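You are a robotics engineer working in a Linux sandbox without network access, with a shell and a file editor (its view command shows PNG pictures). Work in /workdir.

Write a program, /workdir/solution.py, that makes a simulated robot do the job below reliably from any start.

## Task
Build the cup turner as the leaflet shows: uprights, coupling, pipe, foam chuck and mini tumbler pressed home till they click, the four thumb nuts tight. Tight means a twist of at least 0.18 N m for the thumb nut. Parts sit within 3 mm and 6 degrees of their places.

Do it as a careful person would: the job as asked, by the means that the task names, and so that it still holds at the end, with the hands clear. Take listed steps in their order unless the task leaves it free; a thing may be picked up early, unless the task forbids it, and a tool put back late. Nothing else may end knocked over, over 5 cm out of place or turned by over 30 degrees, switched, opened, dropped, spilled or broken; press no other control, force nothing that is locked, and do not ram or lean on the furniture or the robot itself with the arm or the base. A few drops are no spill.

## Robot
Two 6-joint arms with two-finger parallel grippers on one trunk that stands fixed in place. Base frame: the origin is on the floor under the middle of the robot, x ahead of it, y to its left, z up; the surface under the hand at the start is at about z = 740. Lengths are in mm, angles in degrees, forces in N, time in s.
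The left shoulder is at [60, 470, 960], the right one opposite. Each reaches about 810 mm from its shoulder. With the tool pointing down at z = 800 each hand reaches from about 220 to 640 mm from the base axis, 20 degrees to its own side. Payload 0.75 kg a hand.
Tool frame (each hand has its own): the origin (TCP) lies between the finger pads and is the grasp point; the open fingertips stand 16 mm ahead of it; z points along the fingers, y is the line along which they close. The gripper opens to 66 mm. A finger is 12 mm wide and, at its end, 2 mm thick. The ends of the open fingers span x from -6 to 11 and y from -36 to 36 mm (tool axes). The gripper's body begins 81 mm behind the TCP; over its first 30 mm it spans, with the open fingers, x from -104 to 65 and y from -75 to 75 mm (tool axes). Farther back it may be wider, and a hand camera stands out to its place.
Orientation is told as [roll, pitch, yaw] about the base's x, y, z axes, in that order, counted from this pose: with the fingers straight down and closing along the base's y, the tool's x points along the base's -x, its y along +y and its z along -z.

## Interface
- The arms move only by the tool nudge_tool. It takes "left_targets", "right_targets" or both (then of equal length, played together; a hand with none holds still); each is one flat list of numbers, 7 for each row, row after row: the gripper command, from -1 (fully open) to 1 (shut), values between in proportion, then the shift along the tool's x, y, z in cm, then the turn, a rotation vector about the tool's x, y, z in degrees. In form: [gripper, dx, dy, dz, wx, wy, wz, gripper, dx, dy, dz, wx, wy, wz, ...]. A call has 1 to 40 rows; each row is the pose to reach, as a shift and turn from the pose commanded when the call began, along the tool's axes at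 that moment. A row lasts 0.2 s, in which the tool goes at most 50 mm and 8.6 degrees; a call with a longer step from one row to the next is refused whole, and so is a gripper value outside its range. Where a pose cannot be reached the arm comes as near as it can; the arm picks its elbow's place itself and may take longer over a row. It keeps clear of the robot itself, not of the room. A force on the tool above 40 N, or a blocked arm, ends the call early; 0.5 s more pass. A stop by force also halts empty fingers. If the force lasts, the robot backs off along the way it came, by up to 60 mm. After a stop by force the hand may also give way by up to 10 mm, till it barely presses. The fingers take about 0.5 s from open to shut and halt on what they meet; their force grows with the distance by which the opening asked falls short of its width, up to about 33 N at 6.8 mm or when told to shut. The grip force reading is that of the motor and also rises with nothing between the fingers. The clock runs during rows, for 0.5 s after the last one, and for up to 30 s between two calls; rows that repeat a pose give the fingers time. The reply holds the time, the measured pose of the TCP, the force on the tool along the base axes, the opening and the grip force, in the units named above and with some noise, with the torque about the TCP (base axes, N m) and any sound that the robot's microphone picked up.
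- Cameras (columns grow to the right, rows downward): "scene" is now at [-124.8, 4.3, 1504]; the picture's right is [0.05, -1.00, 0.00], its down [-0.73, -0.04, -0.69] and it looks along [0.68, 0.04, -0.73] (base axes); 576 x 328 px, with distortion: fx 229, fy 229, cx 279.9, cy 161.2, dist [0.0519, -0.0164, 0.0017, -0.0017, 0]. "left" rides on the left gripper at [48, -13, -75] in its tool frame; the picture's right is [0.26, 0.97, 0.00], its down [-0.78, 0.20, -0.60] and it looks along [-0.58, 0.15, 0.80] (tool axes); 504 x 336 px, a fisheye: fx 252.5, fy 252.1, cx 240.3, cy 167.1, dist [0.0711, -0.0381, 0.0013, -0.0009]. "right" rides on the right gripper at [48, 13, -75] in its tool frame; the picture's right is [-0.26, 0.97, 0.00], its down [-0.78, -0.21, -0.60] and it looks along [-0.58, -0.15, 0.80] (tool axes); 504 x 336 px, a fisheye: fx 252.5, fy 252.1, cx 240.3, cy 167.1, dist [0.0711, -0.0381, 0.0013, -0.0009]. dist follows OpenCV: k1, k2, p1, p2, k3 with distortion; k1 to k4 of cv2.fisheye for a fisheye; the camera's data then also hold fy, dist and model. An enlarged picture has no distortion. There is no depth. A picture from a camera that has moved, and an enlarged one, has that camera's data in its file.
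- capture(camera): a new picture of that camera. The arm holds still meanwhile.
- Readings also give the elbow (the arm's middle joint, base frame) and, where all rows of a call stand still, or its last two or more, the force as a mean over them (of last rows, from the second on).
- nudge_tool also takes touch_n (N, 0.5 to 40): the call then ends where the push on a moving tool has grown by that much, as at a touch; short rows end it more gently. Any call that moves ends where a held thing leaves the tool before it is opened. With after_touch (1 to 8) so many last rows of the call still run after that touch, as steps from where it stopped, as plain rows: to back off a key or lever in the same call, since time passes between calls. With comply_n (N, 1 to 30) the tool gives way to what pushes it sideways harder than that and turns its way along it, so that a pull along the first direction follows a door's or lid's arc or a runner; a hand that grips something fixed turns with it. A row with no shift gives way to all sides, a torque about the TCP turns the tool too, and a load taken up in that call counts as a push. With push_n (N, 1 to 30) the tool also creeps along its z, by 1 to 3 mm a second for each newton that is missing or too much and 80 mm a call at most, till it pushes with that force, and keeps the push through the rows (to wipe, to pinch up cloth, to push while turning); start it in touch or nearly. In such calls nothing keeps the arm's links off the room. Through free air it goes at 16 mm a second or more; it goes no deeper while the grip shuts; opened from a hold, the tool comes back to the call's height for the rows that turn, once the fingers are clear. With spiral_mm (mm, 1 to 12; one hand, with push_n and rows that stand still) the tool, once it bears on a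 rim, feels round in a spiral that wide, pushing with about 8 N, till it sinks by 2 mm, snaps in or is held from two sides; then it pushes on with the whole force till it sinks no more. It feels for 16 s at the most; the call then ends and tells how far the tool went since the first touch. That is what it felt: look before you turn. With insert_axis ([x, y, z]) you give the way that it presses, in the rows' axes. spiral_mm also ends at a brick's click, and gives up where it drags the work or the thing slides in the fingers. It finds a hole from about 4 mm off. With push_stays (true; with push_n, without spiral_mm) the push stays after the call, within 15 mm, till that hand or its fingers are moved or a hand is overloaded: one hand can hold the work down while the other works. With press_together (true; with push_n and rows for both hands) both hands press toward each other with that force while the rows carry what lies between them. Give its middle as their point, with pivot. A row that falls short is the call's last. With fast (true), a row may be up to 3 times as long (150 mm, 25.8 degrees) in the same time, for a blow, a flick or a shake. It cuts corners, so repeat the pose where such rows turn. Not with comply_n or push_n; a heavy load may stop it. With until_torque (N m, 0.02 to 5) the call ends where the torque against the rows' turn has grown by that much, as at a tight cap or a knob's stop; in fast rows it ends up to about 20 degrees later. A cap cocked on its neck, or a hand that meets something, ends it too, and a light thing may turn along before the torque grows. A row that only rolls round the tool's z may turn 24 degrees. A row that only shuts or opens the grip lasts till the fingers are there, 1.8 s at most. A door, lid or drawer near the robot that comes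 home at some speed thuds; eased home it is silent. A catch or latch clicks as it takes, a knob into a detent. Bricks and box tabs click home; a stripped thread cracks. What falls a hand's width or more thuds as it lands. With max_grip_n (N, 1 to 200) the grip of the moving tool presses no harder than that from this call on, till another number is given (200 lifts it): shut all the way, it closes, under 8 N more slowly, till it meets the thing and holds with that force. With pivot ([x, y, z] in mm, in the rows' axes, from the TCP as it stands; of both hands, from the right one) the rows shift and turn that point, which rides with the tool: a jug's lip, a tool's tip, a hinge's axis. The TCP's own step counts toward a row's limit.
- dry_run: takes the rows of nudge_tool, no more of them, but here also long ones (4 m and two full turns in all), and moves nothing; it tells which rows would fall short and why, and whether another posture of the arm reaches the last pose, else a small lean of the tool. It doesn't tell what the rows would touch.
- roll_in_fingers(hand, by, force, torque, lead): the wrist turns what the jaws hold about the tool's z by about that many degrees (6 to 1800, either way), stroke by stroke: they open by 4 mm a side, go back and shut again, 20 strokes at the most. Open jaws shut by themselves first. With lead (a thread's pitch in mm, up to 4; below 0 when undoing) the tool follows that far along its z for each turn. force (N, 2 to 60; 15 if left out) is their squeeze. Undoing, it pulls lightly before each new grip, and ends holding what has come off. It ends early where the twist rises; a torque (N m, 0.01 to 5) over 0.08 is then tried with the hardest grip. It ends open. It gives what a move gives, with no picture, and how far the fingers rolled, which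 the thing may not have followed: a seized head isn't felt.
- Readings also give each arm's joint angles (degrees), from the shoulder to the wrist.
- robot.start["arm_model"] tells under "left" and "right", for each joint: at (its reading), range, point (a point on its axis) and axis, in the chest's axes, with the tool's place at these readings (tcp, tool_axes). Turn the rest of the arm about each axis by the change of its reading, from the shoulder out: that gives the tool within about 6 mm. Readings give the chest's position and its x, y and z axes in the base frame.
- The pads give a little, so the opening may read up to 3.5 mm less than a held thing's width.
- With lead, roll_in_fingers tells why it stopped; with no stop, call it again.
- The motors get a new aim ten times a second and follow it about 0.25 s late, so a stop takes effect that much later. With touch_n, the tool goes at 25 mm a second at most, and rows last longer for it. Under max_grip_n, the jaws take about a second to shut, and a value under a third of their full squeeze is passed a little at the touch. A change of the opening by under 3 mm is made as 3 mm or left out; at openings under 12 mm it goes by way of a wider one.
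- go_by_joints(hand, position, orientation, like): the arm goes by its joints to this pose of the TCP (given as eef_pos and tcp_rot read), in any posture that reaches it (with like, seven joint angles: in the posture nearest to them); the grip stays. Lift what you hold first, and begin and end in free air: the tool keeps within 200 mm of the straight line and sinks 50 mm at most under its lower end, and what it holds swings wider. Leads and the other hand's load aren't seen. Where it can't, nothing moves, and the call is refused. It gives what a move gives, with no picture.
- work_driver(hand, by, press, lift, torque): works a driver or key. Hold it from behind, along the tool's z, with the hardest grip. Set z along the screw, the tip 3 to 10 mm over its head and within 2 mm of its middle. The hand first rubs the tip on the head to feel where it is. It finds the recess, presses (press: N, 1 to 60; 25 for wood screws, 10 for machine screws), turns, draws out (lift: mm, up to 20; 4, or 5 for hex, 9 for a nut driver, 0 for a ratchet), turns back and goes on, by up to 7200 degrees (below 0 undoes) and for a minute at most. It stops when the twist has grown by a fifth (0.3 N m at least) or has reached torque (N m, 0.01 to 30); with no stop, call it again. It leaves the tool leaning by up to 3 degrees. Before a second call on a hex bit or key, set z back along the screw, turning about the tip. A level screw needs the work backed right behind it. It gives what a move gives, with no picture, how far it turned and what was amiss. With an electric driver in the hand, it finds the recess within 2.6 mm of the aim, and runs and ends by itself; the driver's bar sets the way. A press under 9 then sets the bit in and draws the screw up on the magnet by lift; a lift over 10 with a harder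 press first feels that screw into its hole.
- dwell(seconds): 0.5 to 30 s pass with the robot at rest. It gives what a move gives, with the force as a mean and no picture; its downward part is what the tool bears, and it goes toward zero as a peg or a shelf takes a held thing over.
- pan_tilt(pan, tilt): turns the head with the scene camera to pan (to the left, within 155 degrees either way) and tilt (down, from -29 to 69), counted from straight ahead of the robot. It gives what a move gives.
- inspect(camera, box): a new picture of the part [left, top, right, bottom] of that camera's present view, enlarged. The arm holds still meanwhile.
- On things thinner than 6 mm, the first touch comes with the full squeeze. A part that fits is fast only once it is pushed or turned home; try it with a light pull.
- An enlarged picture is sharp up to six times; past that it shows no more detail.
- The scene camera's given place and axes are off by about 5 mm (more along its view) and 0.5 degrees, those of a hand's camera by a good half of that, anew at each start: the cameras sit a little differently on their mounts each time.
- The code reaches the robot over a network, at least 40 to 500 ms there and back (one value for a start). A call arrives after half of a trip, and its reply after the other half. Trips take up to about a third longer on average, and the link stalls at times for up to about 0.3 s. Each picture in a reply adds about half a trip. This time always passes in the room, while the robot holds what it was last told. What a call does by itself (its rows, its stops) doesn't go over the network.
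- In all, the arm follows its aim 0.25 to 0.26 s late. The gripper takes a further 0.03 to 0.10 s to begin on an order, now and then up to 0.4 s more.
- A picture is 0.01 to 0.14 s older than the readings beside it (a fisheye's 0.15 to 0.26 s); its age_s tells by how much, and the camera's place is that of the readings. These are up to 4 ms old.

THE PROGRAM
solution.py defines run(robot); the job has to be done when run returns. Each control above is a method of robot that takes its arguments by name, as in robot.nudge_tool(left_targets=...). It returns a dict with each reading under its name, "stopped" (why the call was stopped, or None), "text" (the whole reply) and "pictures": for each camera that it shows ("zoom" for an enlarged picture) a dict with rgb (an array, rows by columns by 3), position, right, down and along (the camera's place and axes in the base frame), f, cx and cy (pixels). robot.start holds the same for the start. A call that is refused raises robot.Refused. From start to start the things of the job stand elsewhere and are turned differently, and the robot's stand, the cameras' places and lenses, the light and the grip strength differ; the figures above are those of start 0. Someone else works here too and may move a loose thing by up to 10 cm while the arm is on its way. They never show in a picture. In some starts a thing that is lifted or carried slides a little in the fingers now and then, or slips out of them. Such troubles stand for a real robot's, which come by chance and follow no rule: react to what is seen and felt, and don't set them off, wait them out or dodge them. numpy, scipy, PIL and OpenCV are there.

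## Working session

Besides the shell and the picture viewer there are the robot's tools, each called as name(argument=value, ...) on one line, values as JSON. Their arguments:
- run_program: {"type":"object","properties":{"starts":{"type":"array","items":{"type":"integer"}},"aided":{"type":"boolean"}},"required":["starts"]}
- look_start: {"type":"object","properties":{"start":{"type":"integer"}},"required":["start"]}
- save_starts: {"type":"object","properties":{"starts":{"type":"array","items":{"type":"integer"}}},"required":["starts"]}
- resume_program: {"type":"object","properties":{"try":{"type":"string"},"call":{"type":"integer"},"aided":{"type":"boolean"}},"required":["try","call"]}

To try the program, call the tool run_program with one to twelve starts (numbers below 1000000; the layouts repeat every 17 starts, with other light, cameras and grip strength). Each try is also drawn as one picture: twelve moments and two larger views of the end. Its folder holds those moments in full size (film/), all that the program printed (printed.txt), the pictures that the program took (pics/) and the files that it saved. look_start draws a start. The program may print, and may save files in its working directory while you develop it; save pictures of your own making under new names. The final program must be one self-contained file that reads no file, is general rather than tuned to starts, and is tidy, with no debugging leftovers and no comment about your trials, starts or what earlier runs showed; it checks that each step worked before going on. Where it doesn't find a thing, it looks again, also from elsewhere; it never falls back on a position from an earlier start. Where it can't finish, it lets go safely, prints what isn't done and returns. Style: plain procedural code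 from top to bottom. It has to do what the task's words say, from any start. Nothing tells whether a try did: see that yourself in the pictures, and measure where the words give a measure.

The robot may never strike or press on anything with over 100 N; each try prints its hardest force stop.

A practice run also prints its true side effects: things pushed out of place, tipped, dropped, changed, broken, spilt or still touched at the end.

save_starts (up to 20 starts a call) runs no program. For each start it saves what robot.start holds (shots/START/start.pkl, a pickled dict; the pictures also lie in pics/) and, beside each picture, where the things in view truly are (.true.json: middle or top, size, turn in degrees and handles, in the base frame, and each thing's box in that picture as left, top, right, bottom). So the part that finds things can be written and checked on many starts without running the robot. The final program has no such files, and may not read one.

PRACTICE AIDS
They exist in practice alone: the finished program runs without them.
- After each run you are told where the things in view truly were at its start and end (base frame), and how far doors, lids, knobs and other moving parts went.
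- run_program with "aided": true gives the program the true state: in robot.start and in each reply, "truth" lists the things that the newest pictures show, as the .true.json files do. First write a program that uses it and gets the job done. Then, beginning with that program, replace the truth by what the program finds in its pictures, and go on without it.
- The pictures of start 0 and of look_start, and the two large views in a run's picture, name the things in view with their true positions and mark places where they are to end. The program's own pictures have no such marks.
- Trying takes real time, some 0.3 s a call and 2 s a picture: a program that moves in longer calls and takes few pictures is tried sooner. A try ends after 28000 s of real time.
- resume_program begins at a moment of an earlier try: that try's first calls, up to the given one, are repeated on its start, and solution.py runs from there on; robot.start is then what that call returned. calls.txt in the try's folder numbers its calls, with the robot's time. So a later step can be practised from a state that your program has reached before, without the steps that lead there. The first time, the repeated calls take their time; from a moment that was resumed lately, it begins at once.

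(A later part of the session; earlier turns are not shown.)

```bash
cd /workdir; cat src/f_paths.py src/g_look.py src/h_survey.py
```

```text
# ---------------------------------------------------------------- keeping clear

def gripper_balls():
    """Balls that fill the gripper: x, y, z, radius, and how far y follows the opening."""
    balls = []
    for back, s, k in itertools.product((1.3, 4, 8, 13, 19, 26, 34, 44, 56, 70), SIDES, (-1, 0, 1)):
        radius = 1.2 + 0.16 * back
        balls.append((FINGER_X + k * (3.7 + 0.2 * back), s * (0.1 + 0.1 * back + radius), FINGER_TIP - back, radius, s / 2))
    balls += [(x, y, -86, 16, 0) for x in (-9, 15) for y in np.linspace(-63, 63, 7)]
    balls += [(x, y, z, 18, 0) for x in (-97, -72, -47) for y in (-11, 11) for z in (-101, -123)]
    balls += [(50, y, -80, 18, 0) for y in (-13, 13)] + [(-8, 0, -115, 38, 0), (0, 0, -160, 40, 0), (0, 0, -200, 42, 0)]
    return np.array(balls)


GRIPPER = gripper_balls()
FINGER_BALLS = GRIPPER[:, 4] != 0


def spread_points(points, count):
    """Some of the points, as far apart as can be."""
    chosen, gaps = [], norm(points - points.mean(0)) + 1e3
    for _ in range(count):
        chosen.append(points[gaps.argmax()])
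        gaps = np.minimum(gaps, norm(points - chosen[-1]))
    return np.array(chosen)


SKINS = {kind: spread_points(np.r_[model["points"], model["hull"]], 70) for kind, model in MODELS.items()}


def gripper_points(opening):
    return GRIPPER[:, :3] + np.outer(GRIPPER[:, 4], Y) * opening


def arm_balls(hand, q, opening, held=None):
    """Centres and radii of balls for the gripper, the forearm and what is held, for rows of joint angles."""
    T, elbow, wrist = arm_poses(hand, q)
    load = apply(held["in hand"], SKINS[held["kind"]]) if held else np.zeros((0, 3))
    forearm = wrist[:, None] + np.linspace(0.15, 1, 7)[:, None] * (elbow - wrist)[:, None]
    return (np.concatenate([apply(T, gripper_points(opening)), forearm, apply(T, load)], 1),
            np.r_[GRIPPER[:, 3], np.full(7, 40), np.zeros(len(load))])


def standing_things(*but):
    """The things whose places are known and that no hand holds."""
    left_out = [*but, *(arm["held"] for arm in arms.values())]
    return [thing for thing in world["things"] if thing["pose"] is not None and not any(thing is other for other in left_out)]


def middle_of(thing):
    return apply(thing["pose"], MODELS[thing["kind"]]["middle"])


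def gaps(centres, radii, things, horizon=25):
    """How far each ball is from the table, the wall and the things, up to a horizon."""
    radii = np.broadcast_to(radii, centres.shape[:-1])
    gap = np.minimum(np.minimum(centres[..., 2] - world["table"], world["wall"] - centres[..., 1]) - radii, horizon)
    for thing in things:
        model = MODELS[thing["kind"]]
        local = apply(inverse(thing["pose"]), centres)
        near = (np.abs(local - model["middle"]) - (model["high"] - model["middle"])).max(-1) < radii + horizon
        if near.any():
            gap[near] = np.minimum(gap[near], distance(model, local[near]) - radii[near])
    return gap


def other(hand):
    return HANDS[hand == "left"]


def arm_gaps(hand, q, opening, things, held=None, horizon=25, mind_other=True):
    """The gaps of an arm's balls, for rows of joint angles."""
    centres, radii = arm_balls(hand, q, opening, held)
    gap = gaps(centres, radii, things, horizon)
    if mind_other:
        (others,), their_radii = arm_balls(other(hand), joints(other(hand))[None], arms[other(hand)]["opening"])
        for centre, radius in zip(others[their_radii > 6], their_radii[their_radii > 6]):
            if norm(centres[:, 0] - centre).min() < 620:
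                gap = np.minimum(gap, norm(centres - centre) - radii - radius)
    return gap


def raised(hand, q, height):
    """Joint angles like q, with the tool at some height at least, and drawn in as far as that needs."""
    T, _, wrist = arm_poses(hand, q)
    lift = max(height - T[2, 3], 0) * Z
    arm = wrist + lift - SHOULDERS[hand]
    surplus = max(norm(arm[:2]) - np.sqrt(max(595 ** 2 - arm[2] ** 2, 0)), 0)
    return np.clip(joints_for(hand, shift(lift - surplus * unit(arm * [1, 1, 0])) @ T), JOINT_LOW, JOINT_HIGH)


def through(corners):
    legs = [np.linspace(a, b, int(np.abs((b - a) * [1, 1, 1, 0.4, 0.4, 0.25]).max() / 1.2) + 2)[1:] for a, b in itertools.pairwise(corners)]
    return np.vstack([corners[0], *legs])


def travel(hand, target, margin=18):
    """Goes to a pose by the shortest of some routes that keeps clear of everything."""
    arm, here, there = arms[hand], joints(hand), joints_for(hand, target)
    routes = [[here, there]]
    for height in np.arange(min(tool_pose(hand)[2, 3], target[2, 3]) + 35, 1130, 45):
        up, down = raised(hand, here, height), raised(hand, there, height)
        routes += [[here, up, there], [here, down, there], [here, up, down, there]]
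    paths = sorted((through(route) for route in routes), key=lambda path: len(paced(hand, path, 230)))
    best = (-np.inf, None)
    for path in paths:
        gap = arm_gaps(hand, path, arm["opening"], standing_things(), arm["held"], margin + 5)
        covered = np.r_[0, np.cumsum(norm(np.diff(arm_poses(hand, path)[0][:, :3, 3], axis=0)))][:, None]
        wanted = np.minimum(gap[0].min() + 0.2 * covered, gap[-1].min() + 0.2 * (covered[-1] - covered))
        best = max(best, ((gap - np.minimum(wanted, margin)).min(), path), key=lambda entry: entry[0])
        if best[0] > -0.5:
            break
    if best[0] < -0.6 * margin:
        raise Setback("no clear way was found")
    follow(hand, best[1], 230)


def park(hand):
    """Draws a hand back to where it hides nothing."""
    target = pose(DOWN, [220, 0.85 * SHOULDERS[hand][1], 1100])
    if norm(tool_pose(hand)[:3, 3] - target[:3, 3]) > 40:
        travel(hand, target)


def leaning_tools(leans=(0, 15, 30, 45), rolls=range(0, 360, 30)):
    """Orientations of a tool that points down or leans to any side."""
    tilts = [spin([np.cos(a), np.sin(a), 0], lean) for lean in leans for a in np.radians(range(0, 360, 45) if lean else [0])]
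    return pose(np.array([tilt @ spin(Z, roll) @ DOWN for tilt in tilts for roll in rolls]))


def viewpoints(hand, point, away, margin=35):
    """Clear tool poses, and their joint angles, from which the hand's camera sees a point above its fingers."""
    eye = arms[hand]["mount"]
    T = shift(point) @ leaning_tools() @ shift(-apply(eye, away * unit(np.array([0, -0.22, 1]))))
    q = joints_for(hand, T)
    keep = joint_room(q) > 4
    T, q = T[keep], q[keep]
    keep = arm_gaps(hand, q, arms[hand]["opening"], standing_things(), arms[hand]["held"], margin + 1).min(1, initial=99) > margin
    return T[keep], q[keep]


# ---------------------------------------------------------------- finding things

# Colours against the table's: log red / green, log blue / green and log brightness, as middle and spread.
WOOD, PLAIN = ((0.28, -0.23, -0.2), (0.13, 0.13, 0.5)), (0.11, 0.06)
COLOURS = {
    "leaflet": ((*PLAIN, 0.3), (0.06, 0.06, 0.15)), "base": ((0.2, -0.14, 0.1), (0.08, 0.11, 0.3)),
    "left tray": ((0.09, 0.1, -0.55), (0.05, 0.05, 0.22)), "right tray": ((0.09, 0.1, -0.55), (0.05, 0.05, 0.22)),
    "motor upright": WOOD, "pipe upright": WOOD, "motor clamp": WOOD, "pipe clamp": WOOD,
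    "cord peg": ((0.33, 0.03, -0.75), (0.14, 0.09, 0.35)), "drip pan": ((-0.26, 0.55, -0.4), (0.17, 0.2, 0.5)),
    "motor": ((0.09, 0.01, -0.4), (0.05, 0.06, 0.45)), "washer": ((*PLAIN, 0.1), (0.05, 0.05, 0.3)),
    "thumb nut": ((0.85, 0.08, -0.4), (0.33, 0.16, 0.5)), "coupling": ((0.33, -0.35, -0.55), (0.13, 0.22, 0.4)),
    "pipe": ((*PLAIN, 0.2), (0.05, 0.05, 0.25)), "foam chuck": ((-0.22, -0.68, -0.3), (0.17, 0.25, 0.5)),
    "tumbler": ((0.5, 0.31, -0.1), (0.26, 0.16, 0.45)), "table": ((0, 0, -0.1), (0.05, 0.06, 0.4)),
}


def shades(rgb):
    level = np.log(rgb + 8)
    return np.stack([level[..., 0] - level[..., 1], level[..., 2] - level[..., 1], level.mean(-1)], -1)


def likeness(view, kind):
    """How much each pixel has the colour of a kind of thing."""
    middle, spread = COLOURS[kind]
    return np.exp(-0.5 * norm((shades(view["rgb"]) - world["table shade"] - middle) / spread) ** 3 / 1.7).astype(np.float32)


def snap(camera, points):
    """A view of the part of a camera's picture that holds the points."""
    lens = world["lenses"][camera]
    eye = world["scene"] if camera == "scene" else tool_pose(camera) @ arms[camera]["mount"]
    local = apply(inverse(eye), points)
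    angle = np.radians(np.minimum(angle_between(local, Z), 60))[:, None]
    pixels = unit(local[:, :2]) * lens["f"] * (np.tan(angle) if camera == "scene" else angle * (1 + 0.05 * angle ** 2))
    size = np.array(lens["rgb"].shape[1::-1])
    low, high = (np.clip(corner + [lens["cx"], lens["cy"]], 0, size) for corner in (pixels.min(0), pixels.max(0)))
    shape = size / size[1] if camera == "scene" else np.ones(2)
    half = shape * np.clip(((high - low) / shape).max() / 2 + 3, size[1] / 11, size[1] / 2)
    centre = np.clip((low + high) / 2, half, size - half)
    reply = world["robot"].inspect(camera=camera, box=[int(v) for v in np.r_[centre - half, centre + half]])
    return dict(prepare(reply["pictures"]["zoom"], eye), name=camera)


def around(point, radius):
    return point + radius * np.r_[np.eye(3), -np.eye(3)]


def outline_of(model, T, slack):
    return np.vstack([around(point, slack) for point in apply(T, model["corners"])])


def covers_in(view, *but):
    """What may stand between the camera and a thing: the fingers and the other things."""
    covers = [(fingers(arms[hand]["opening"]), tool_pose(hand), 0.8) for hand in HANDS
              if hand == view["name"] or in_picture(view, project(view, tool_pose(hand)[:3, 3]))]
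    for thing in world["things"]:
        if thing["pose"] is not None and not any(thing is left_out for left_out in but):
            pixels = project(view, apply(thing["pose"], MODELS[thing["kind"]]["corners"]))
            if np.all(pixels.max(0) > 0) and np.all(pixels.min(0) < view["size"]):
                covers.append((MODELS[thing["kind"]], thing["pose"], -0.9))
    return covers


def silhouette(view, model, T):
    mask = np.zeros(view["size"][::-1], np.uint8)
    pixels = np.clip(project(view, apply(T, model["hull"])), -3000, 3000)
    return cv2.fillConvexPoly(mask, cv2.convexHull(np.round(pixels).astype(np.int32)), 1)


def fit_near(view, model, T, doubt, covers):
    """The best fit of a model that is within its doubt of pose T."""
    reach = 2.5 * np.sqrt(np.linalg.eigvalsh(doubt[:3, :3])[-1])
    twist = np.sqrt(doubt[5, 5])
    turns = (0, -1.3 * twist, 1.3 * twist) if np.radians(twist) * model["radius"] > 1.5 else (0,)
    hits = [hit for a in turns for hit in best_shifts(view, model, turn(Z, a, apply(T, model["middle"])) @ T, reach, covers, blur=2.5)]
    starts = [T] + [start for _, start in sorted(hits, key=lambda hit: -hit[0])[:3]]
    return max((refine(view, model, T, doubt, start, covers) for start in starts), key=merit)


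def merit(fit):
    return fit["score"] - 0.004 * fit["surprise"]


def rest_orientations(kind, step):
    """The ways a kind of thing can lie, at headings some degrees apart."""
    found = []
    for up in RESTS[kind]:
        turns = SYMMETRY.get(kind, 1) if up[:2] == (0, 0) else 1
        headings = np.arange(0, 360 / turns, step) if turns < ROUND else [0]
        found += [turn(Z, a) @ aligning(np.array(up, float), Z) for a in headings]
    return found


def let_down(kind, T, way):
    """Pose T, slid along a way till the thing lies on the table, a tray or the base."""
    supports = [thing for thing in standing_things() if thing["kind"] in ("base", *TRAYS) and kind not in ("base", "leaflet", *TRAYS)]
    skin = apply(T, SKINS[kind])
    offsets = np.outer(world["table"] + np.arange(30, -0.1, -0.5) - apply(T, MODELS[kind]["hull"])[:, 2].min(), way / way[2])
    touching = gaps(skin + offsets[:, None], 0, supports, 2).min(1) < 0.1
    return shift(offsets[touching.argmax() if touching.any() else -1]) @ T


def search(view, thing, spot, reach, tint):
    """The best fit of a thing lying in any way near a spot. tint tells which pixels may belong to it."""
    kind, model, covers = thing["kind"], MODELS[thing["kind"]], covers_in(view, thing)
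    per_mm = view["f"] / apply(inverse(view["camera"]), spot)[2]
    tinted = dict(view, edges=view["edges"] * cv2.dilate(tint, np.ones((7, 7)))[..., None], blurred={})
    step, blur = np.clip(600 / model["radius"], 5, 15), max(2, round(0.035 * model["radius"] * per_mm))
    hits = []
    for R in rest_orientations(kind, step):
        T = let_down(kind, shift(spot) @ R @ shift(-model["middle"]), unit(spot - view["camera"][:3, 3]))
        hits += best_shifts(tinted, model, T, reach, (), 1, blur)
    fits = []
    for _, T in sorted(hits, key=lambda hit: -hit[0])[:12]:
        T = let_down(kind, T, unit(apply(T, model["middle"]) - view["camera"][:3, 3]))
        tilt = np.clip(400 / model["radius"] - 2, 0.3, 12)
        fit = refine(view, model, T, doubt_of((8, 8, 3), (tilt, tilt, step)), None, covers, (7, 5, 4, 3, 2, 1.5, 1, 1))
        inside = tint[silhouette(view, model, fit["pose"]) > 0]
        fits.append(dict(fit, score=fit["score"] * min(1, 0.5 + 1.5 * inside.sum() / (inside.size + 1))))
    return max(fits, key=merit, default=dict(score=0, surprise=0))


def unexplained(view, thing):
    """Which pixels have a thing's colour and belong to nothing else."""
    tint = likeness(view, thing["kind"])
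    for known in standing_things(thing):
        if known["kind"] not in TRAYS:
            mask = cv2.dilate(silhouette(view, MODELS[known["kind"]], known["pose"]), np.ones((3, 3)))
            tint[mask > 0] *= 0.5 if known["kind"] == "base" and thing["kind"] not in TRAYS else 0
    return tint


def table_views():
    return [snap("scene", np.array([(x, y + s * 270, world["table"]) for x in (230, 800) for s in SIDES])) for y in (440, 0, -440)]


def colour_spots(views, thing):
    """Places on the table where a thing's colour gathers, the likeliest first."""
    model, cell = MODELS[thing["kind"]], 3.0
    grid = np.stack(np.meshgrid(np.arange(world["front"], 900, cell), np.arange(-750, world["wall"], cell),
                                [world["table"] + min(model["radius"] / 2, 25)], indexing="ij"), -1)[:, :, 0]
    tint = np.zeros(grid.shape[:2], np.float32)
    for view in views:
        pixels = project(view, grid)
        tint = np.maximum(tint, sample(unexplained(view, thing), pixels) * in_picture(view, pixels))
    width = 0.4 * model["radius"] / cell
    tint = cv2.GaussianBlur(tint, (0, 0), width) - 0.7 * cv2.GaussianBlur(tint, (0, 0), 3 * width)
    peaks = (tint >= cv2.dilate(tint, np.ones((2 * int(width) + 7,) * 2))) & (tint > 0.25 * tint.max())
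    return grid[peaks][np.argsort(-tint[peaks])]


def find(thing, views):
    """Looks over the whole table for a thing, with the scene camera."""
    thing["pose"], radius, best = None, MODELS[thing["kind"]]["radius"], dict(score=0, surprise=0)
    for spot in colour_spots(views, thing)[:6]:
        view = snap("scene", around(spot, radius + 30))
        best = max(best, search(view, thing, spot, 0.4 * radius + 15, unexplained(view, thing)), key=merit)
        if best["score"] > 0.55:
            break
    if best["score"] < 0.33:
        raise Setback(f"the {thing['kind']} was not found")
    thing.update(pose=best["pose"], doubt=best["doubt"] + doubt_of((3, 3, 2), 1))


# ---------------------------------------------------------------- survey and calibration

def new_thing(kind, place=None):
    world["things"].append(dict(kind=kind, pose=place, doubt=doubt_of(8, 3), seat=None))
    return world["things"][-1]


def the(kind):
    return next(thing for thing in world["things"] if thing["kind"] == kind)


def wake(robot):
    """Takes over the robot's data and draws both hands back."""
    pictures = robot.start["pictures"]
    world.update(robot=robot, lenses=pictures, table=740.0, front=200.0, wall=700.0, things=[])
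    for hand in HANDS:
        arms[hand] = dict(offsets=np.zeros(6), friction=np.array([0.14, 0.24, 0.42, 0.15, 0.2, 0.2]), grip=-1.0, held=None,
                          mount=inverse(read_pose(robot.start, hand)) @ camera_pose(pictures[hand]))
    take_readings(robot.start)
    for hand in HANDS:
        forget_aim(hand)
    for hand in HANDS:
        glide(hand, shift(0, 0, max(1040 - tool_pose(hand)[2, 3], 5)) @ tool_pose(hand))
        park(hand)
    take_readings(robot.pan_tilt(pan=0, tilt=50))
    world["scene"] = camera_pose(robot.capture(camera="scene")["pictures"]["scene"])


def survey_table():
    """Finds the table's colour and edges, the leaflet, the base and the trays."""
    views = table_views()
    shade = shades(views[1]["rgb"]).reshape(-1, 3)
    world["table shade"] = np.median(shade[shade[:, 0] < np.percentile(shade[:, 0], 35)], 0)
    grid = np.stack(np.meshgrid(np.arange(150, 600, 2.0), np.arange(-200, 200, 4.0), [world["table"]], indexing="ij"), -1)[:, :, 0]
    pixels = project(views[1], grid)
    bare = (sample(likeness(views[1], "table"), pixels) * in_picture(views[1], pixels)).mean(1)
    world["front"] = grid[np.argmax(cv2.blur(bare, (1, 9)) > 0.5 * bare.max()), 0, 0]
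    for kind in ("base", "leaflet"):
        find(new_thing(kind), views)
    trays = [new_thing(kind) for kind in TRAYS]
    for tray, view in zip(trays, views[::2]):
        find(tray, [view])
        if heading(tray["pose"]) > 0:
            tray["pose"] = tray["pose"] @ turn(Z, 180)
    world["wall"] = middle_of(trays[0])[1] + 340


def calibration_views(hand):
    """Fits of the fingers, the base and the hand's tray, from postures that differ as much as possible."""
    sightings, postures = [], [joints(hand)]
    for kind, away in (("base", 330), ("base", 280), ("base", 330), ("base", 280), (hand + " tray", 380)):
        thing = the(kind)
        T, q = viewpoints(hand, middle_of(thing), away, 70)
        novelty = norm((q[:, None] - postures) * [1, 1, 1, 1, 1, 0.3]).min(1) - 0.12 * np.abs(q - joints(hand)).max(1)
        travel(hand, T[np.argmax(novelty - 1e3 * (T[:, 2, 3] < world["table"] + 190))], 60)
        postures.append(joints(hand))
        view = snap(hand, around(apply(tool_pose(hand) @ arms[hand]["mount"], 100 * Z), 80))
        seen = [("fingers", fit_near(view, fingers(arms[hand]["opening"]), tool_pose(hand), doubt_of(4, 0.4), ())),
                (kind, fit_near(view, MODELS[kind], thing["pose"], doubt_of(16, 3.5), covers_in(view, thing)))]
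        sightings += [dict(fit, kind=kind, camera=hand, eye=view["camera"], read=arms[hand]["read"], opening=arms[hand]["opening"])
                      for kind, fit in seen if fit["score"] > 0.3]
    park(hand)
    return sightings


def calibrate():
    """Finds the joints' offsets, the cameras' true places and the table's height that best explain what is seen."""
    kinds, sightings = ("base", *TRAYS), []
    for kind in kinds:
        view = snap("scene", outline_of(MODELS[kind], the(kind)["pose"], 10))
        sightings.append(dict(fit_near(view, MODELS[kind], the(kind)["pose"], doubt_of(8, 2), ()), kind=kind, camera="scene", eye=view["camera"]))
    for hand in HANDS:
        sightings += calibration_views(hand)
    for sighting in sightings:
        sighting["middle"] = (fingers(sighting["opening"]) if sighting["kind"] == "fingers" else MODELS[sighting["kind"]])["middle"]
        floor = doubt_of(0.1, 0.1) if sighting["kind"] == "fingers" else doubt_of(0.3, 0.12 if sighting["kind"] == "base" else 0.3)
        sighting["weight"] = np.linalg.cholesky(np.linalg.inv(sighting["doubt"] + floor)).T
    spreads = np.r_[([0.8] * 3 + [2.5] * 3 + [2.5] * 3 + [0.3] * 3) * 2, [6] * 3, [0.5] * 3, [20, 20, 5] * 3, 1]

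    def unpacked(x):
        offsets = {hand: arms[hand]["offsets"] + x[12 * k:12 * k + 6] for k, hand in enumerate(HANDS)}
        mounts = {hand: arms[hand]["mount"] @ from_vector(x[12 * k + 6:12 * k + 12]) for k, hand in enumerate(HANDS)}
        places = {kind: shift(*(the(kind)["pose"][:2, 3] + step[:2]), world["table"] + x[-1]) @ turn(Z, heading(the(kind)["pose"]) + step[2])
                  for kind, step in zip(kinds, x[30:39].reshape(3, 3))}
        return offsets, mounts, world["scene"] @ from_vector(x[24:30]), places

    def misfits(x):
        offsets, mounts, scene, places = unpacked(x)
        rows = [x / spreads]
        for sighting in sightings:
            camera = sighting["camera"]
            if camera != "scene":
                places["fingers"] = arm_poses(camera, sighting["read"] + offsets[camera])[0]
            eye = scene if camera == "scene" else places["fingers"] @ mounts[camera]
            expected = sighting["eye"] @ inverse(eye) @ places[sighting["kind"]]
            rows.append(sighting["weight"] @ step_between(sighting["pose"], expected, sighting["middle"]))
        return np.concatenate(rows)

    x = least_squares(misfits, np.zeros(len(spreads)), x_scale=spreads, loss="soft_l1", max_nfev=25).x
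    x = least_squares(misfits, x, x_scale=spreads, loss="cauchy", f_scale=2.5, max_nfev=10).x
    offsets, mounts, world["scene"], places = unpacked(x)
    world["table"] += x[-1]
    for hand in HANDS:
        arms[hand].update(offsets=offsets[hand], mount=mounts[hand])
    for kind in kinds:
        the(kind).update(pose=places[kind], doubt=doubt_of((1, 1, 0.3), (0.1, 0.1, 0.3)))
    return sightings, misfits(x)


def survey_parts():
    """Checks each part's place on its tray, and looks over the table for those that are not there."""
    missing = []
    for tray, stock in TRAYS.items():
        parts = [new_thing(kind, the(tray)["pose"] @ place) for kind, place in stock]
        view = snap("scene", np.vstack([apply(part["pose"], MODELS[part["kind"]]["corners"]) for part in parts + [the(tray)]]))
        for part in parts:
            model = MODELS[part["kind"]]
            fit = fit_near(view, model, part["pose"], doubt_of((2, 2, 0.5), (0.5, 0.5, 2)), covers_in(view, part))
            tint = likeness(view, part["kind"])[silhouette(view, model, fit["pose"]) > 0].mean()
            part.update(pose=fit["pose"], doubt=fit["doubt"] + doubt_of((2, 2, 0.3), (0.5, 0.5, 1)))
            if fit["score"] < 0.36 or tint < 0.25 or part["kind"] == "thumb nut":
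                missing.append(part)
    for part in missing:
        part["pose"] = None
    views = table_views()
    for part in missing:
        find(part, views)
```

```bash
cd /workdir; cat runs/011_start0/log.txt; ls runs/011_start0 runs/011_start0/ov; cat tools/viz.py tools/mont.py
```

```text
[1 3s]   >> nudge_tool None ["left joints allow a turn about the tool's z of: [230.0, -120.0]"]
[2 6s]   >> nudge_tool None ["left joints allow a turn about the tool's z of: [200.0, -150.0]"]
[3 8s]   >> nudge_tool None ["right joints allow a turn about the tool's z of: [130.0, -210.0]"]
[4 11s]   >> nudge_tool None ["right joints allow a turn about the tool's z of: [150.0, -200.0]"]
[10 12s]   #1 search base scene sc 0.21 su 0 [ 308.3 -751.1  752.7] up [0.0, -0.0, 1.0] 1.5s
[11 12s]   #2 search base scene sc 0.86 su 2 [480.8  67.7 756.3] up [0.0, 0.0, 1.0] 1.5s
[12 12s]   #3 search leaflet scene sc 0.54 su 2 [787.3 190.8 873.9] up [-0.0, -0.0, 1.0] 0.9s
[13 12s]   #4 search leaflet scene sc 0.24 su 3 [347.2 -18.3 871.2] up [0.0, 0.0, 1.0] 0.8s
[14 12s]   #5 search left tray scene sc 0.66 su 2 [433.3 415.9 753.1] up [-0.0, -0.0, 1.0] 0.9s
[15 12s]   #6 search right tray scene sc 0.75 su 7 [ 455.3 -275.1  753.2] up [0.0, -0.01, 1.0] 0.6s
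[15 12s] front 248.0 [-0.10000000149011612, -0.12999999523162842, 5.039999961853027]
[16 12s]   #7 base scene sc 0.85 su 0 n665 [-1.7 -0.2  1.8 -0.2  0.3 -0.2]
[17 12s]   #8 left tray scene sc 0.73 su 0 n352 [-1.2 -1.4  1.5 -0.1  0.2 -0. ]
[18 12s]   #9 right tray scene sc 0.82 su 3 n352 [-9.4  5.3  8.9 -0.1 -0.4 -0. ]
[19 33s]   >> nudge_tool None ["left joints allow a turn about the tool's z of: [170.0, -180.0]"]
[20 33s]   #10 group left sc 0.60 su 2 n414 [-4.4  2.1  3.   0.1 -0.1 -0.1]
[20 33s]   #11 base left sc 0.43 su 7 n623 [ -2.1  28.3 -30.7   2.3  -1.1  -1. ]
[21 41s]   >> nudge_tool None ["left joints allow a turn about the tool's z of: [30.0, -320.0]"]
[22 41s]   #12 group left sc 0.63 su 3 n416 [ 3.9 -0.7  4.3 -0.2  0.1  0.2]
[22 41s]   #13 base left sc 0.48 su 5 n600 [25.5 -0.8 -0.2  0.3 -2.9 -5.1]
[23 47s]   >> nudge_tool None ["left joints allow a turn about the tool's z of: [70.0, -270.0]"]
[24 47s]   #14 group left sc 0.67 su 2 n414 [ 0.6  5.8 -0.3 -0.2  0.   0.1]
[24 47s]   #15 base left sc 0.40 su 5 n659 [ -9.9  14.2 -22.1   2.2  -2.5  -3.8]
[25 55s]   >> nudge_tool None ["left joints allow a turn about the tool's z of: [280.0, -60.0]"]
[26 55s]   #16 group left sc 0.65 su 2 n415 [-1.3 -5.3  1.6  0.1  0.1 -0.1]
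[26 55s]   #17 base left sc 0.77 su 6 n675 [16.8  5.   2.3  4.6 -4.9 -3. ]
[27 61s]   >> nudge_tool None ["left joints allow a turn about the tool's z of: [130.0, -150.0]"]
[28 61s]   #18 group left sc 0.57 su 2 n416 [-4.6 -3.1  1.8  0.1 -0.   0. ]
[28 61s]   #19 left tray left sc 0.31 su 3 n322 [-16.3   2.9 -19.7   1.5   1.8  -2.3]
[29 65s]   >> nudge_tool None ["left joints allow a turn about the tool's z of: [190.0, -150.0]"]
[30 70s]   >> nudge_tool None ["right joints allow a turn about the tool's z of: [70.0, -280.0]"]
[31 70s]   #20 group right sc 0.73 su 1 n426 [-2.3 -0.5 -1.6  0.3  0.   0.2]
[31 70s]   #21 base right sc 0.82 su 1 n597 [-6.9  0.8 -8.  -0.4  1.8 -2.1]
[32 80s]   >> nudge_tool None ["right joints allow a turn about the tool's z of: [330.0, -10.0]"]
[33 80s]   #22 group right sc 0.75 su 1 n425 [-1.   2.6 -0.5  0.  -0.4  0. ]
[33 80s]   #23 base right sc 0.79 su 1 n643 [-0.9  6.7 -6.2  0.1  1.  -2.4]
[34 89s]   >> nudge_tool None ["right joints allow a turn about the tool's z of: [170.0, -170.0]"]
[35 89s]   #24 group right sc 0.71 su 1 n427 [-0.1 -1.2 -2.5  0.   0.1  0.2]
[35 89s]   #25 base right sc 0.80 su 1 n637 [ -5.3   3.4 -10.8   0.2   2.7  -1.1]
[36 96s]   >> nudge_tool None ["right joints allow a turn about the tool's z of: [260.0, -90.0]"]
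[37 96s]   #26 group right sc 0.66 su 2 n426 [ 1.8  2.3 -0.3 -0.3 -0.2 -0.1]
[37 96s]   #27 base right sc 0.77 su 1 n516 [ 5.8  4.2 -4.8  0.6  0.4 -2.8]
[38 102s]   >> nudge_tool None ["right joints allow a turn about the tool's z of: [320.0, -20.0]"]
[39 102s]   #28 group right sc 0.68 su 1 n428 [-1.   1.4 -2.1  0.  -0.2  0. ]
[39 102s]   #29 right tray right sc 0.65 su 1 n314 [-6.   9.5 -1.6  1.  -1.2 -2.5]
[40 111s]   >> nudge_tool None ["right joints allow a turn about the tool's z of: [150.0, -190.0]"]
[40 111s] scene base [ 4.9  1.2  4.6 -3.7 -1.4 -0.3]
[40 111s] scene left tray [-0.4 -2.3  2.  -2.  -0.7  1.1]
[40 111s] scene right tray [-4.4  6.1  3.2 -2.4  2.9 -1. ]
[40 111s] left fingers [-39.4   9.1  22.7   0.1   1.7  -1. ]
[40 111s] left base [ -1.1  89.1 -37.8  14.3   0.9  -8.9]
[40 111s] left fingers [42.9 -7.7 18.8 -0.4 -1.7 -2. ]
[40 111s] left base [73.2 35.6 28.9 20.3 -4.7  3.5]
[40 111s] left fingers [11.1 46.2 -1.7  2.4 -0.8  0.5]
[40 111s] left base [ 60.2  45.9 -13.5  21.3  -2.1 -10.7]
[40 111s] left fingers [ -8.  -42.4  14.1  -1.9   0.7  -0.2]
[40 111s] left base [56.3 24.4 -2.3  6.8 -2.8 -6.7]
[40 111s] left fingers [-36.6 -30.2   5.4  -1.2   1.3  -1.6]
[40 111s] left left tray [-76.1  32.1 -14.3  10.6   0.1  -7.6]
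[40 111s] right fingers [-18.9  -7.4  -7.4   0.7   0.   -0. ]
[40 111s] right base [-22.   -1.1 -11.8  -2.9   1.1 -13.6]
[40 111s] right fingers [-9.3 19.4 -2.5  0.1 -0.4 -0.2]
[40 111s] right base [ -2.2  18.5  -6.3  -4.5   2.3 -16.8]
[40 111s] right fingers [ -0.5 -15.4 -14.8   0.4   0.3   0.7]
[40 111s] right base [-20.2   7.3 -15.2  -4.4   3.8  -7.4]
[40 111s] right fingers [11.9 17.8 -0.4  0.  -0.3  0.3]
[40 111s] right base [ 14.8  11.8  -3.3   4.4  -0.7 -19. ]
[40 111s] right fingers [-11.9  12.3 -13.    0.2   0.1   1.2]
[40 111s] right right tray [-12.7  27.6 -10.3   2.6   2.9  -6.9]
[40 111s] left [1.11, -2.03, 2.25, -4.51, -0.0, -0.35] [0.2, 0.31, 0.45, 0.26, 0.24, 0.24]
[40 111s] right [0.46, -0.25, 0.23, 0.23, -0.83, -2.44] [0.15, 0.33, 0.38, 0.25, 0.11, 0.23]
[40 111s] table 740.1518108150802
[41 111s]   #30 motor upright scene sc 0.60 su 3 n476 [ 3.2  1.2  0.2 -0.1  0.  -0.3]
[41 111s]   #31 pipe upright scene sc 0.60 su 2 n521 [ 2.9  0.7  0.2  0.1  0.1 -0.2]
[41 111s]   #32 motor scene sc 0.54 su 0 n490 [ 0.7 -0.8  0.   0.1  0.  -0.6]
[41 111s]   #33 coupling scene sc 0.34 su 1 n439 [ 1.3  0.4  0.1 -0.   0.   0.4]
[41 111s]   #34 motor clamp scene sc 0.10 su 1 n524 [ 0.5 -1.8 -0.1  0.   0.  -0.6]
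[41 111s]   #35 pipe clamp scene sc 0.82 su 1 n492 [ 1.5  0.6  0.1  0.2  0.1 -0.3]
[41 111s]   #36 washer scene sc 0.73 su 1 n306 [ 1.6  1.2  0.1  0.  -0.  -0. ]
[41 111s]   #37 washer scene sc 0.74 su 1 n307 [ 1.3  0.9  0.1  0.  -0.   0. ]
[41 111s]   #38 washer scene sc 0.76 su 0 n308 [ 0.9  0.7  0.   0.  -0.  -0. ]
[41 111s]   #39 washer scene sc 0.77 su 0 n308 [0.9 0.4 0.  0.  0.  0. ]
[42 111s]   #40 drip pan scene sc 0.65 su 0 n600 [ 0.2 -0.9 -0.   0.  -0.1 -0.1]
[42 111s]   #41 foam chuck scene sc 0.62 su 1 n364 [ 1.2 -1.3  0.1  0.2 -0.   0.2]
[42 111s]   #42 tumbler scene sc 0.53 su 2 n542 [ 1.2 -2.4  0.2  0.2 -0.  -0. ]
[42 111s]   #43 pipe scene sc 0.56 su 1 n414 [-0.6 -1.8 -0.1  0.2 -0.  -0. ]
[42 111s]   #44 cord peg scene sc 0.74 su 0 n166 [-0.3 -1.1  0.   0.   0.   0. ]
[42 111s]   #45 cord peg scene sc 0.76 su 0 n166 [-0.3 -1.2  0.  -0.   0.  -0. ]
[42 111s]   #46 thumb nut scene sc 0.26 su 3 n403 [ 0.8 -3.4  0.1 -0.   0.   0. ]
[42 111s]   #47 thumb nut scene sc 0.13 su 1 n418 [-1.1 -0.8 -0.   0.  -0.  -0.1]
[42 111s]   #48 thumb nut scene sc 0.23 su 1 n411 [ 0.3 -1.8  0.1 -0.  -0.  -0. ]
[42 111s]   #49 thumb nut scene sc 0.11 su 0 n416 [-1.   0.1 -0.   0.   0.   0.2]
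[46 111s]   #50 search motor upright scene sc 0.16 su 0 [ 328.1 -665.5  790.6] up [-0.0, 1.0, -0.0] 1.8s
[47 111s]   #51 search motor upright scene sc 0.23 su 0 [ 320.6 -647.8  790.5] up [-0.01, 1.0, -0.01] 1.7s
[48 111s]   #52 search motor upright scene sc 0.18 su 1 [ 261.  -659.5  790.3] up [0.04, 1.0, 0.0] 1.7s
[49 111s]   #53 search motor upright scene sc 0.35 su 0 [427.2  -2.6 782. ] up [1.0, 0.0, -0.0] 1.7s
[50 111s]   #54 search motor upright scene sc 0.48 su 1 [511.3 500.3 831.7] up [-0.0, 0.01, 1.0] 1.7s
[51 111s]   #55 search motor upright scene sc 0.22 su 1 [489.1 136.9 777.4] up [1.0, -0.01, 0.02] 2.0s
[52 111s]   #56 search coupling scene sc 0.46 su 0 [396.2 351.1 775.8] up [1.0, -0.02, 0.07] 0.8s
[53 111s]   #57 search coupling scene sc 0.52 su 2 [428.5 590.5 748.9] up [0.97, 0.01, 0.23] 0.6s
[54 111s]   #58 search coupling scene sc 0.50 su 0 [376.  507.1 757.1] up [1.0, 0.0, -0.03] 0.9s
[55 111s]   #59 search coupling scene sc 0.51 su 1 [388.3 523.5 757.1] up [0.97, -0.01, 0.23] 0.9s
[56 111s]   #60 search coupling scene sc 0.39 su 2 [ 379.7 -594.   749.5] up [0.97, -0.02, -0.24] 0.6s
[57 111s]   #61 search coupling scene sc 0.18 su 0 [ 291.  -750.4  749.1] up [1.0, -0.03, 0.01] 0.6s
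[58 111s]   #62 search motor clamp scene sc 0.42 su 0 [ 379.  -641.1  756.5] up [1.0, -0.02, -0.01] 1.0s
[59 111s]   #63 search motor clamp scene sc 0.22 su 1 [ 376.2 -736.3  758.4] up [0.09, 0.02, 1.0] 1.2s
[60 111s]   #64 search motor clamp scene sc 0.89 su 3 [388.1 536.  763.4] up [0.0, 0.11, 0.99] 1.5s
[61 111s]   #65 search thumb nut scene sc 0.73 su 0 [ 327.8 -278.7  760.6] up [-0.02, 0.06, 1.0] 1.0s
[62 111s]   #66 search thumb nut scene sc 0.57 su 1 [ 303.6 -126.8  747.1] up [-0.16, -0.01, 0.99] 0.9s
[63 111s]   #67 search thumb nut scene sc 0.68 su 1 [ 336.9 -171.9  760.9] up [-0.07, 0.05, 1.0] 1.0s
[64 111s]   #68 search thumb nut scene sc 0.57 su 0 [ 351.  -387.4  753.8] up [-0.01, 1.0, -0.02] 0.8s
[64 111s] base [478.2  77.  753.2] -113.9 [0.0, 0.0, 1.0]
[64 111s] leaflet [787.3 190.8 873.9] -6.0 [-0.0, -0.0, 1.0]
[64 111s] left tray [428.9 423.3 753.7] -88.5 [0.0, 0.0, 1.0]
[64 111s] right tray [ 448.9 -261.8  750.7] -95.2 [0.0, 0.0, 1.0]
[64 111s] motor upright [511.3 500.3 831.7] 91.4 [-0.0, 0.01, 1.0]
[64 111s] pipe upright [520.6 434.3 816.9] -88.7 [-0.0, -0.0, 1.0]
[64 111s] motor [520.3 355.8 777.2] 93.4 [-1.0, -0.0, -0.0]
[64 111s] coupling [428.5 590.5 748.9] 147.7 [0.97, 0.01, 0.23]
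[64 111s] motor clamp [388.1 536.  763.4] 149.0 [0.0, 0.11, 0.99]
[64 111s] pipe clamp [399.2 431.1 760.2] -88.8 [-0.0, -0.0, 1.0]
[64 111s] washer [305.5 502.3 760.7] -88.6 [-0.0, 0.0, 1.0]
[64 111s] washer [306.6 448.1 760.7] -88.5 [-0.0, 0.0, 1.0]
[64 111s] washer [307.6 393.9 760.7] -88.5 [-0.0, 0.0, 1.0]
[64 111s] washer [308.9 339.6 760.7] -88.5 [-0.0, -0.0, 1.0]
[64 111s] drip pan [ 403.8 -208.4  758.1] -95.3 [-0.0, 0.0, 1.0]
[64 111s] foam chuck [ 494.6 -193.8  775.3] 85.3 [-1.0, -0.0, -0.0]
[64 111s] tumbler [ 483.7 -314.5  779.3] 84.8 [-1.0, -0.0, -0.0]
[64 111s] pipe [ 564.1 -271.1  772.1] 84.6 [-1.0, 0.0, -0.0]
[64 111s] cord peg [ 393.8 -314.1  786.2] -95.2 [-0.0, -0.0, 1.0]
[64 111s] cord peg [ 390.5 -350.1  786.2] -95.2 [0.0, -0.0, 1.0]
[64 111s] thumb nut [ 327.8 -278.7  760.6] -3.6 [-0.02, 0.06, 1.0]
[64 111s] thumb nut [ 303.6 -126.8  747.1] 55.9 [-0.16, -0.01, 0.99]
[64 111s] thumb nut [ 336.9 -171.9  760.9] 54.3 [-0.07, 0.05, 1.0]
[64 111s] thumb nut [ 351.  -387.4  753.8] -174.9 [-0.01, 1.0, -0.02]
[64 111s] SAVED survey real 196 cpu 48
runs/011_start0:
__pycache__
calls.txt
core_used.py
film
film.png
log.txt
ov
pics
printed.txt
solution.py
state_survey.pkl

runs/011_start0/ov:
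001.jpg
002.jpg
003.jpg
004.jpg
005.jpg
006.jpg
007.jpg
008.jpg
009.jpg
010.jpg
011.jpg
012.jpg
013.jpg
014.jpg
015.jpg
016.jpg
017.jpg
018.jpg
019.jpg
020.jpg
021.jpg
022.jpg
023.jpg
024.jpg
025.jpg
026.jpg
027.jpg
028.jpg
029.jpg
030.jpg
031.jpg
032.jpg
033.jpg
034.jpg
035.jpg
036.jpg
037.jpg
038.jpg
039.jpg
040.jpg
041.jpg
042.jpg
043.jpg
044.jpg
045.jpg
046.jpg
047.jpg
048.jpg
049.jpg
050.jpg
051.jpg
052.jpg
053.jpg
054.jpg
055.jpg
056.jpg
057.jpg
058.jpg
059.jpg
060.jpg
061.jpg
062.jpg
063.jpg
064.jpg
065.jpg
066.jpg
067.jpg
068.jpg
import cv2,numpy as np
def bright(view,scale=1):
    im=(255*(np.clip(view['rgb'][:,:,::-1],0,255)/255.)**0.75).astype(np.uint8)
    return cv2.resize(im,None,fx=scale,fy=scale,interpolation=cv2.INTER_CUBIC) if scale!=1 else np.ascontiguousarray(im)
def overlay(S,view,items,scale=1,label=''):
    im=bright(view,scale)
    cols=[(0,255,255),(255,0,255),(255,255,0),(0,255,0),(0,128,255)]
    for n,it in enumerate(items):
        m,T=it[:2]; cov=it[2] if len(it)>2 else ()
        k=S.visible_edges(view,m,T,cov,1200)
        for p in S.project(view,S.apply(T,m['points'][k])):
            x,y=np.round((p+.5)*scale-.5).astype(int)
            if 0<=y<im.shape[0] and 0<=x<im.shape[1]: im[y,x]=cols[n%5]
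    for i,l in enumerate(label.split('\n')): cv2.putText(im,l,(3,12+14*i),0,0.42,(0,255,255),1)
    return im
def mont(ims,cols,fn='/tmp/m.png'):
    h=max(i.shape[0] for i in ims);w=max(i.shape[1] for i in ims)
    m=np.zeros(((len(ims)+cols-1)//cols*h,cols*w,3),np.uint8)
    for k,i in enumerate(ims): m[k//cols*h:k//cols*h+i.shape[0],k%cols*w:k%cols*w+i.shape[1]]=i
    cv2.imwrite(fn,m)
import sys,cv2,numpy as np
# mont.py out cols scale files...
out,cols,sc=sys.argv[1],int(sys.argv[2]),float(sys.argv[3])
ims=[cv2.imread(f) for f in sys.argv[4:]]
ims=[cv2.resize(i,None,fx=sc,fy=sc,interpolation=cv2.INTER_CUBIC if sc>1 else cv2.INTER_AREA) for i in ims]
for i,f in zip(ims,sys.argv[4:]): cv2.putText(i,f.split('/')[-1][:-4],(3,12),0,0.4,(0,255,255),1)
h=max(i.shape[0] for i in ims);w=max(i.shape[1] for i in ims)
rows=(len(ims)+cols-1)//cols
m=np.zeros((rows*h,cols*w,3),np.uint8)
for k,i in enumerate(ims): m[k//cols*h:k//cols*h+i.shape[0],k%cols*w:k%cols*w+i.shape[1]]=i
cv2.imwrite(out,m)
```

```bash
cd /workdir/runs/011_start0/ov; python3 ../../../tools/mont.py /tmp/m.png 3 0.9 011.jpg 013.jpg 015.jpg 019.jpg 033.jpg 054.jpg; cat ../calls.txt | head -30; ls ../../011_start7; cat /workdir/start0/pics/000_scene.json | head -50
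```

```text
1 2.8 s nudge_tool
2 6.2 s nudge_tool
3 7.8 s nudge_tool
4 10.6 s nudge_tool
5 12.2 s pan_tilt
6 12.7 s capture
7 13.4 s inspect
8 14.2 s inspect
9 15.0 s inspect
10 15.9 s inspect
11 18.2 s inspect
12 20.6 s inspect
13 22.3 s inspect
14 24.0 s inspect
15 25.7 s inspect
16 27.1 s inspect
17 28.1 s inspect
18 29.1 s inspect
19 33.2 s nudge_tool
20 33.7 s inspect
21 41.2 s nudge_tool
22 41.8 s inspect
23 46.8 s nudge_tool
24 47.3 s inspect
25 54.7 s nudge_tool
26 55.2 s inspect
27 60.9 s nudge_tool
28 61.4 s inspect
29 65.4 s nudge_tool
30 69.5 s nudge_tool
__pycache__
calls.txt
core_used.py
film
film.png
log.txt
ov
pics
printed.txt
solution.py
{"position": [-124.8, 4.3, 1504.0], "right": [0.0521, -0.9986, 0.0], "down": [-0.7271, -0.0379, -0.6855], "along": [0.6846, 0.0357, -0.7281], "f": 229.0, "cx": 279.9, "cy": 161.2, "fy": 229.0, "dist": [0.0519, -0.0164, 0.0017, -0.0017, 0], "model": "radial", "age_s": 0.04}
```

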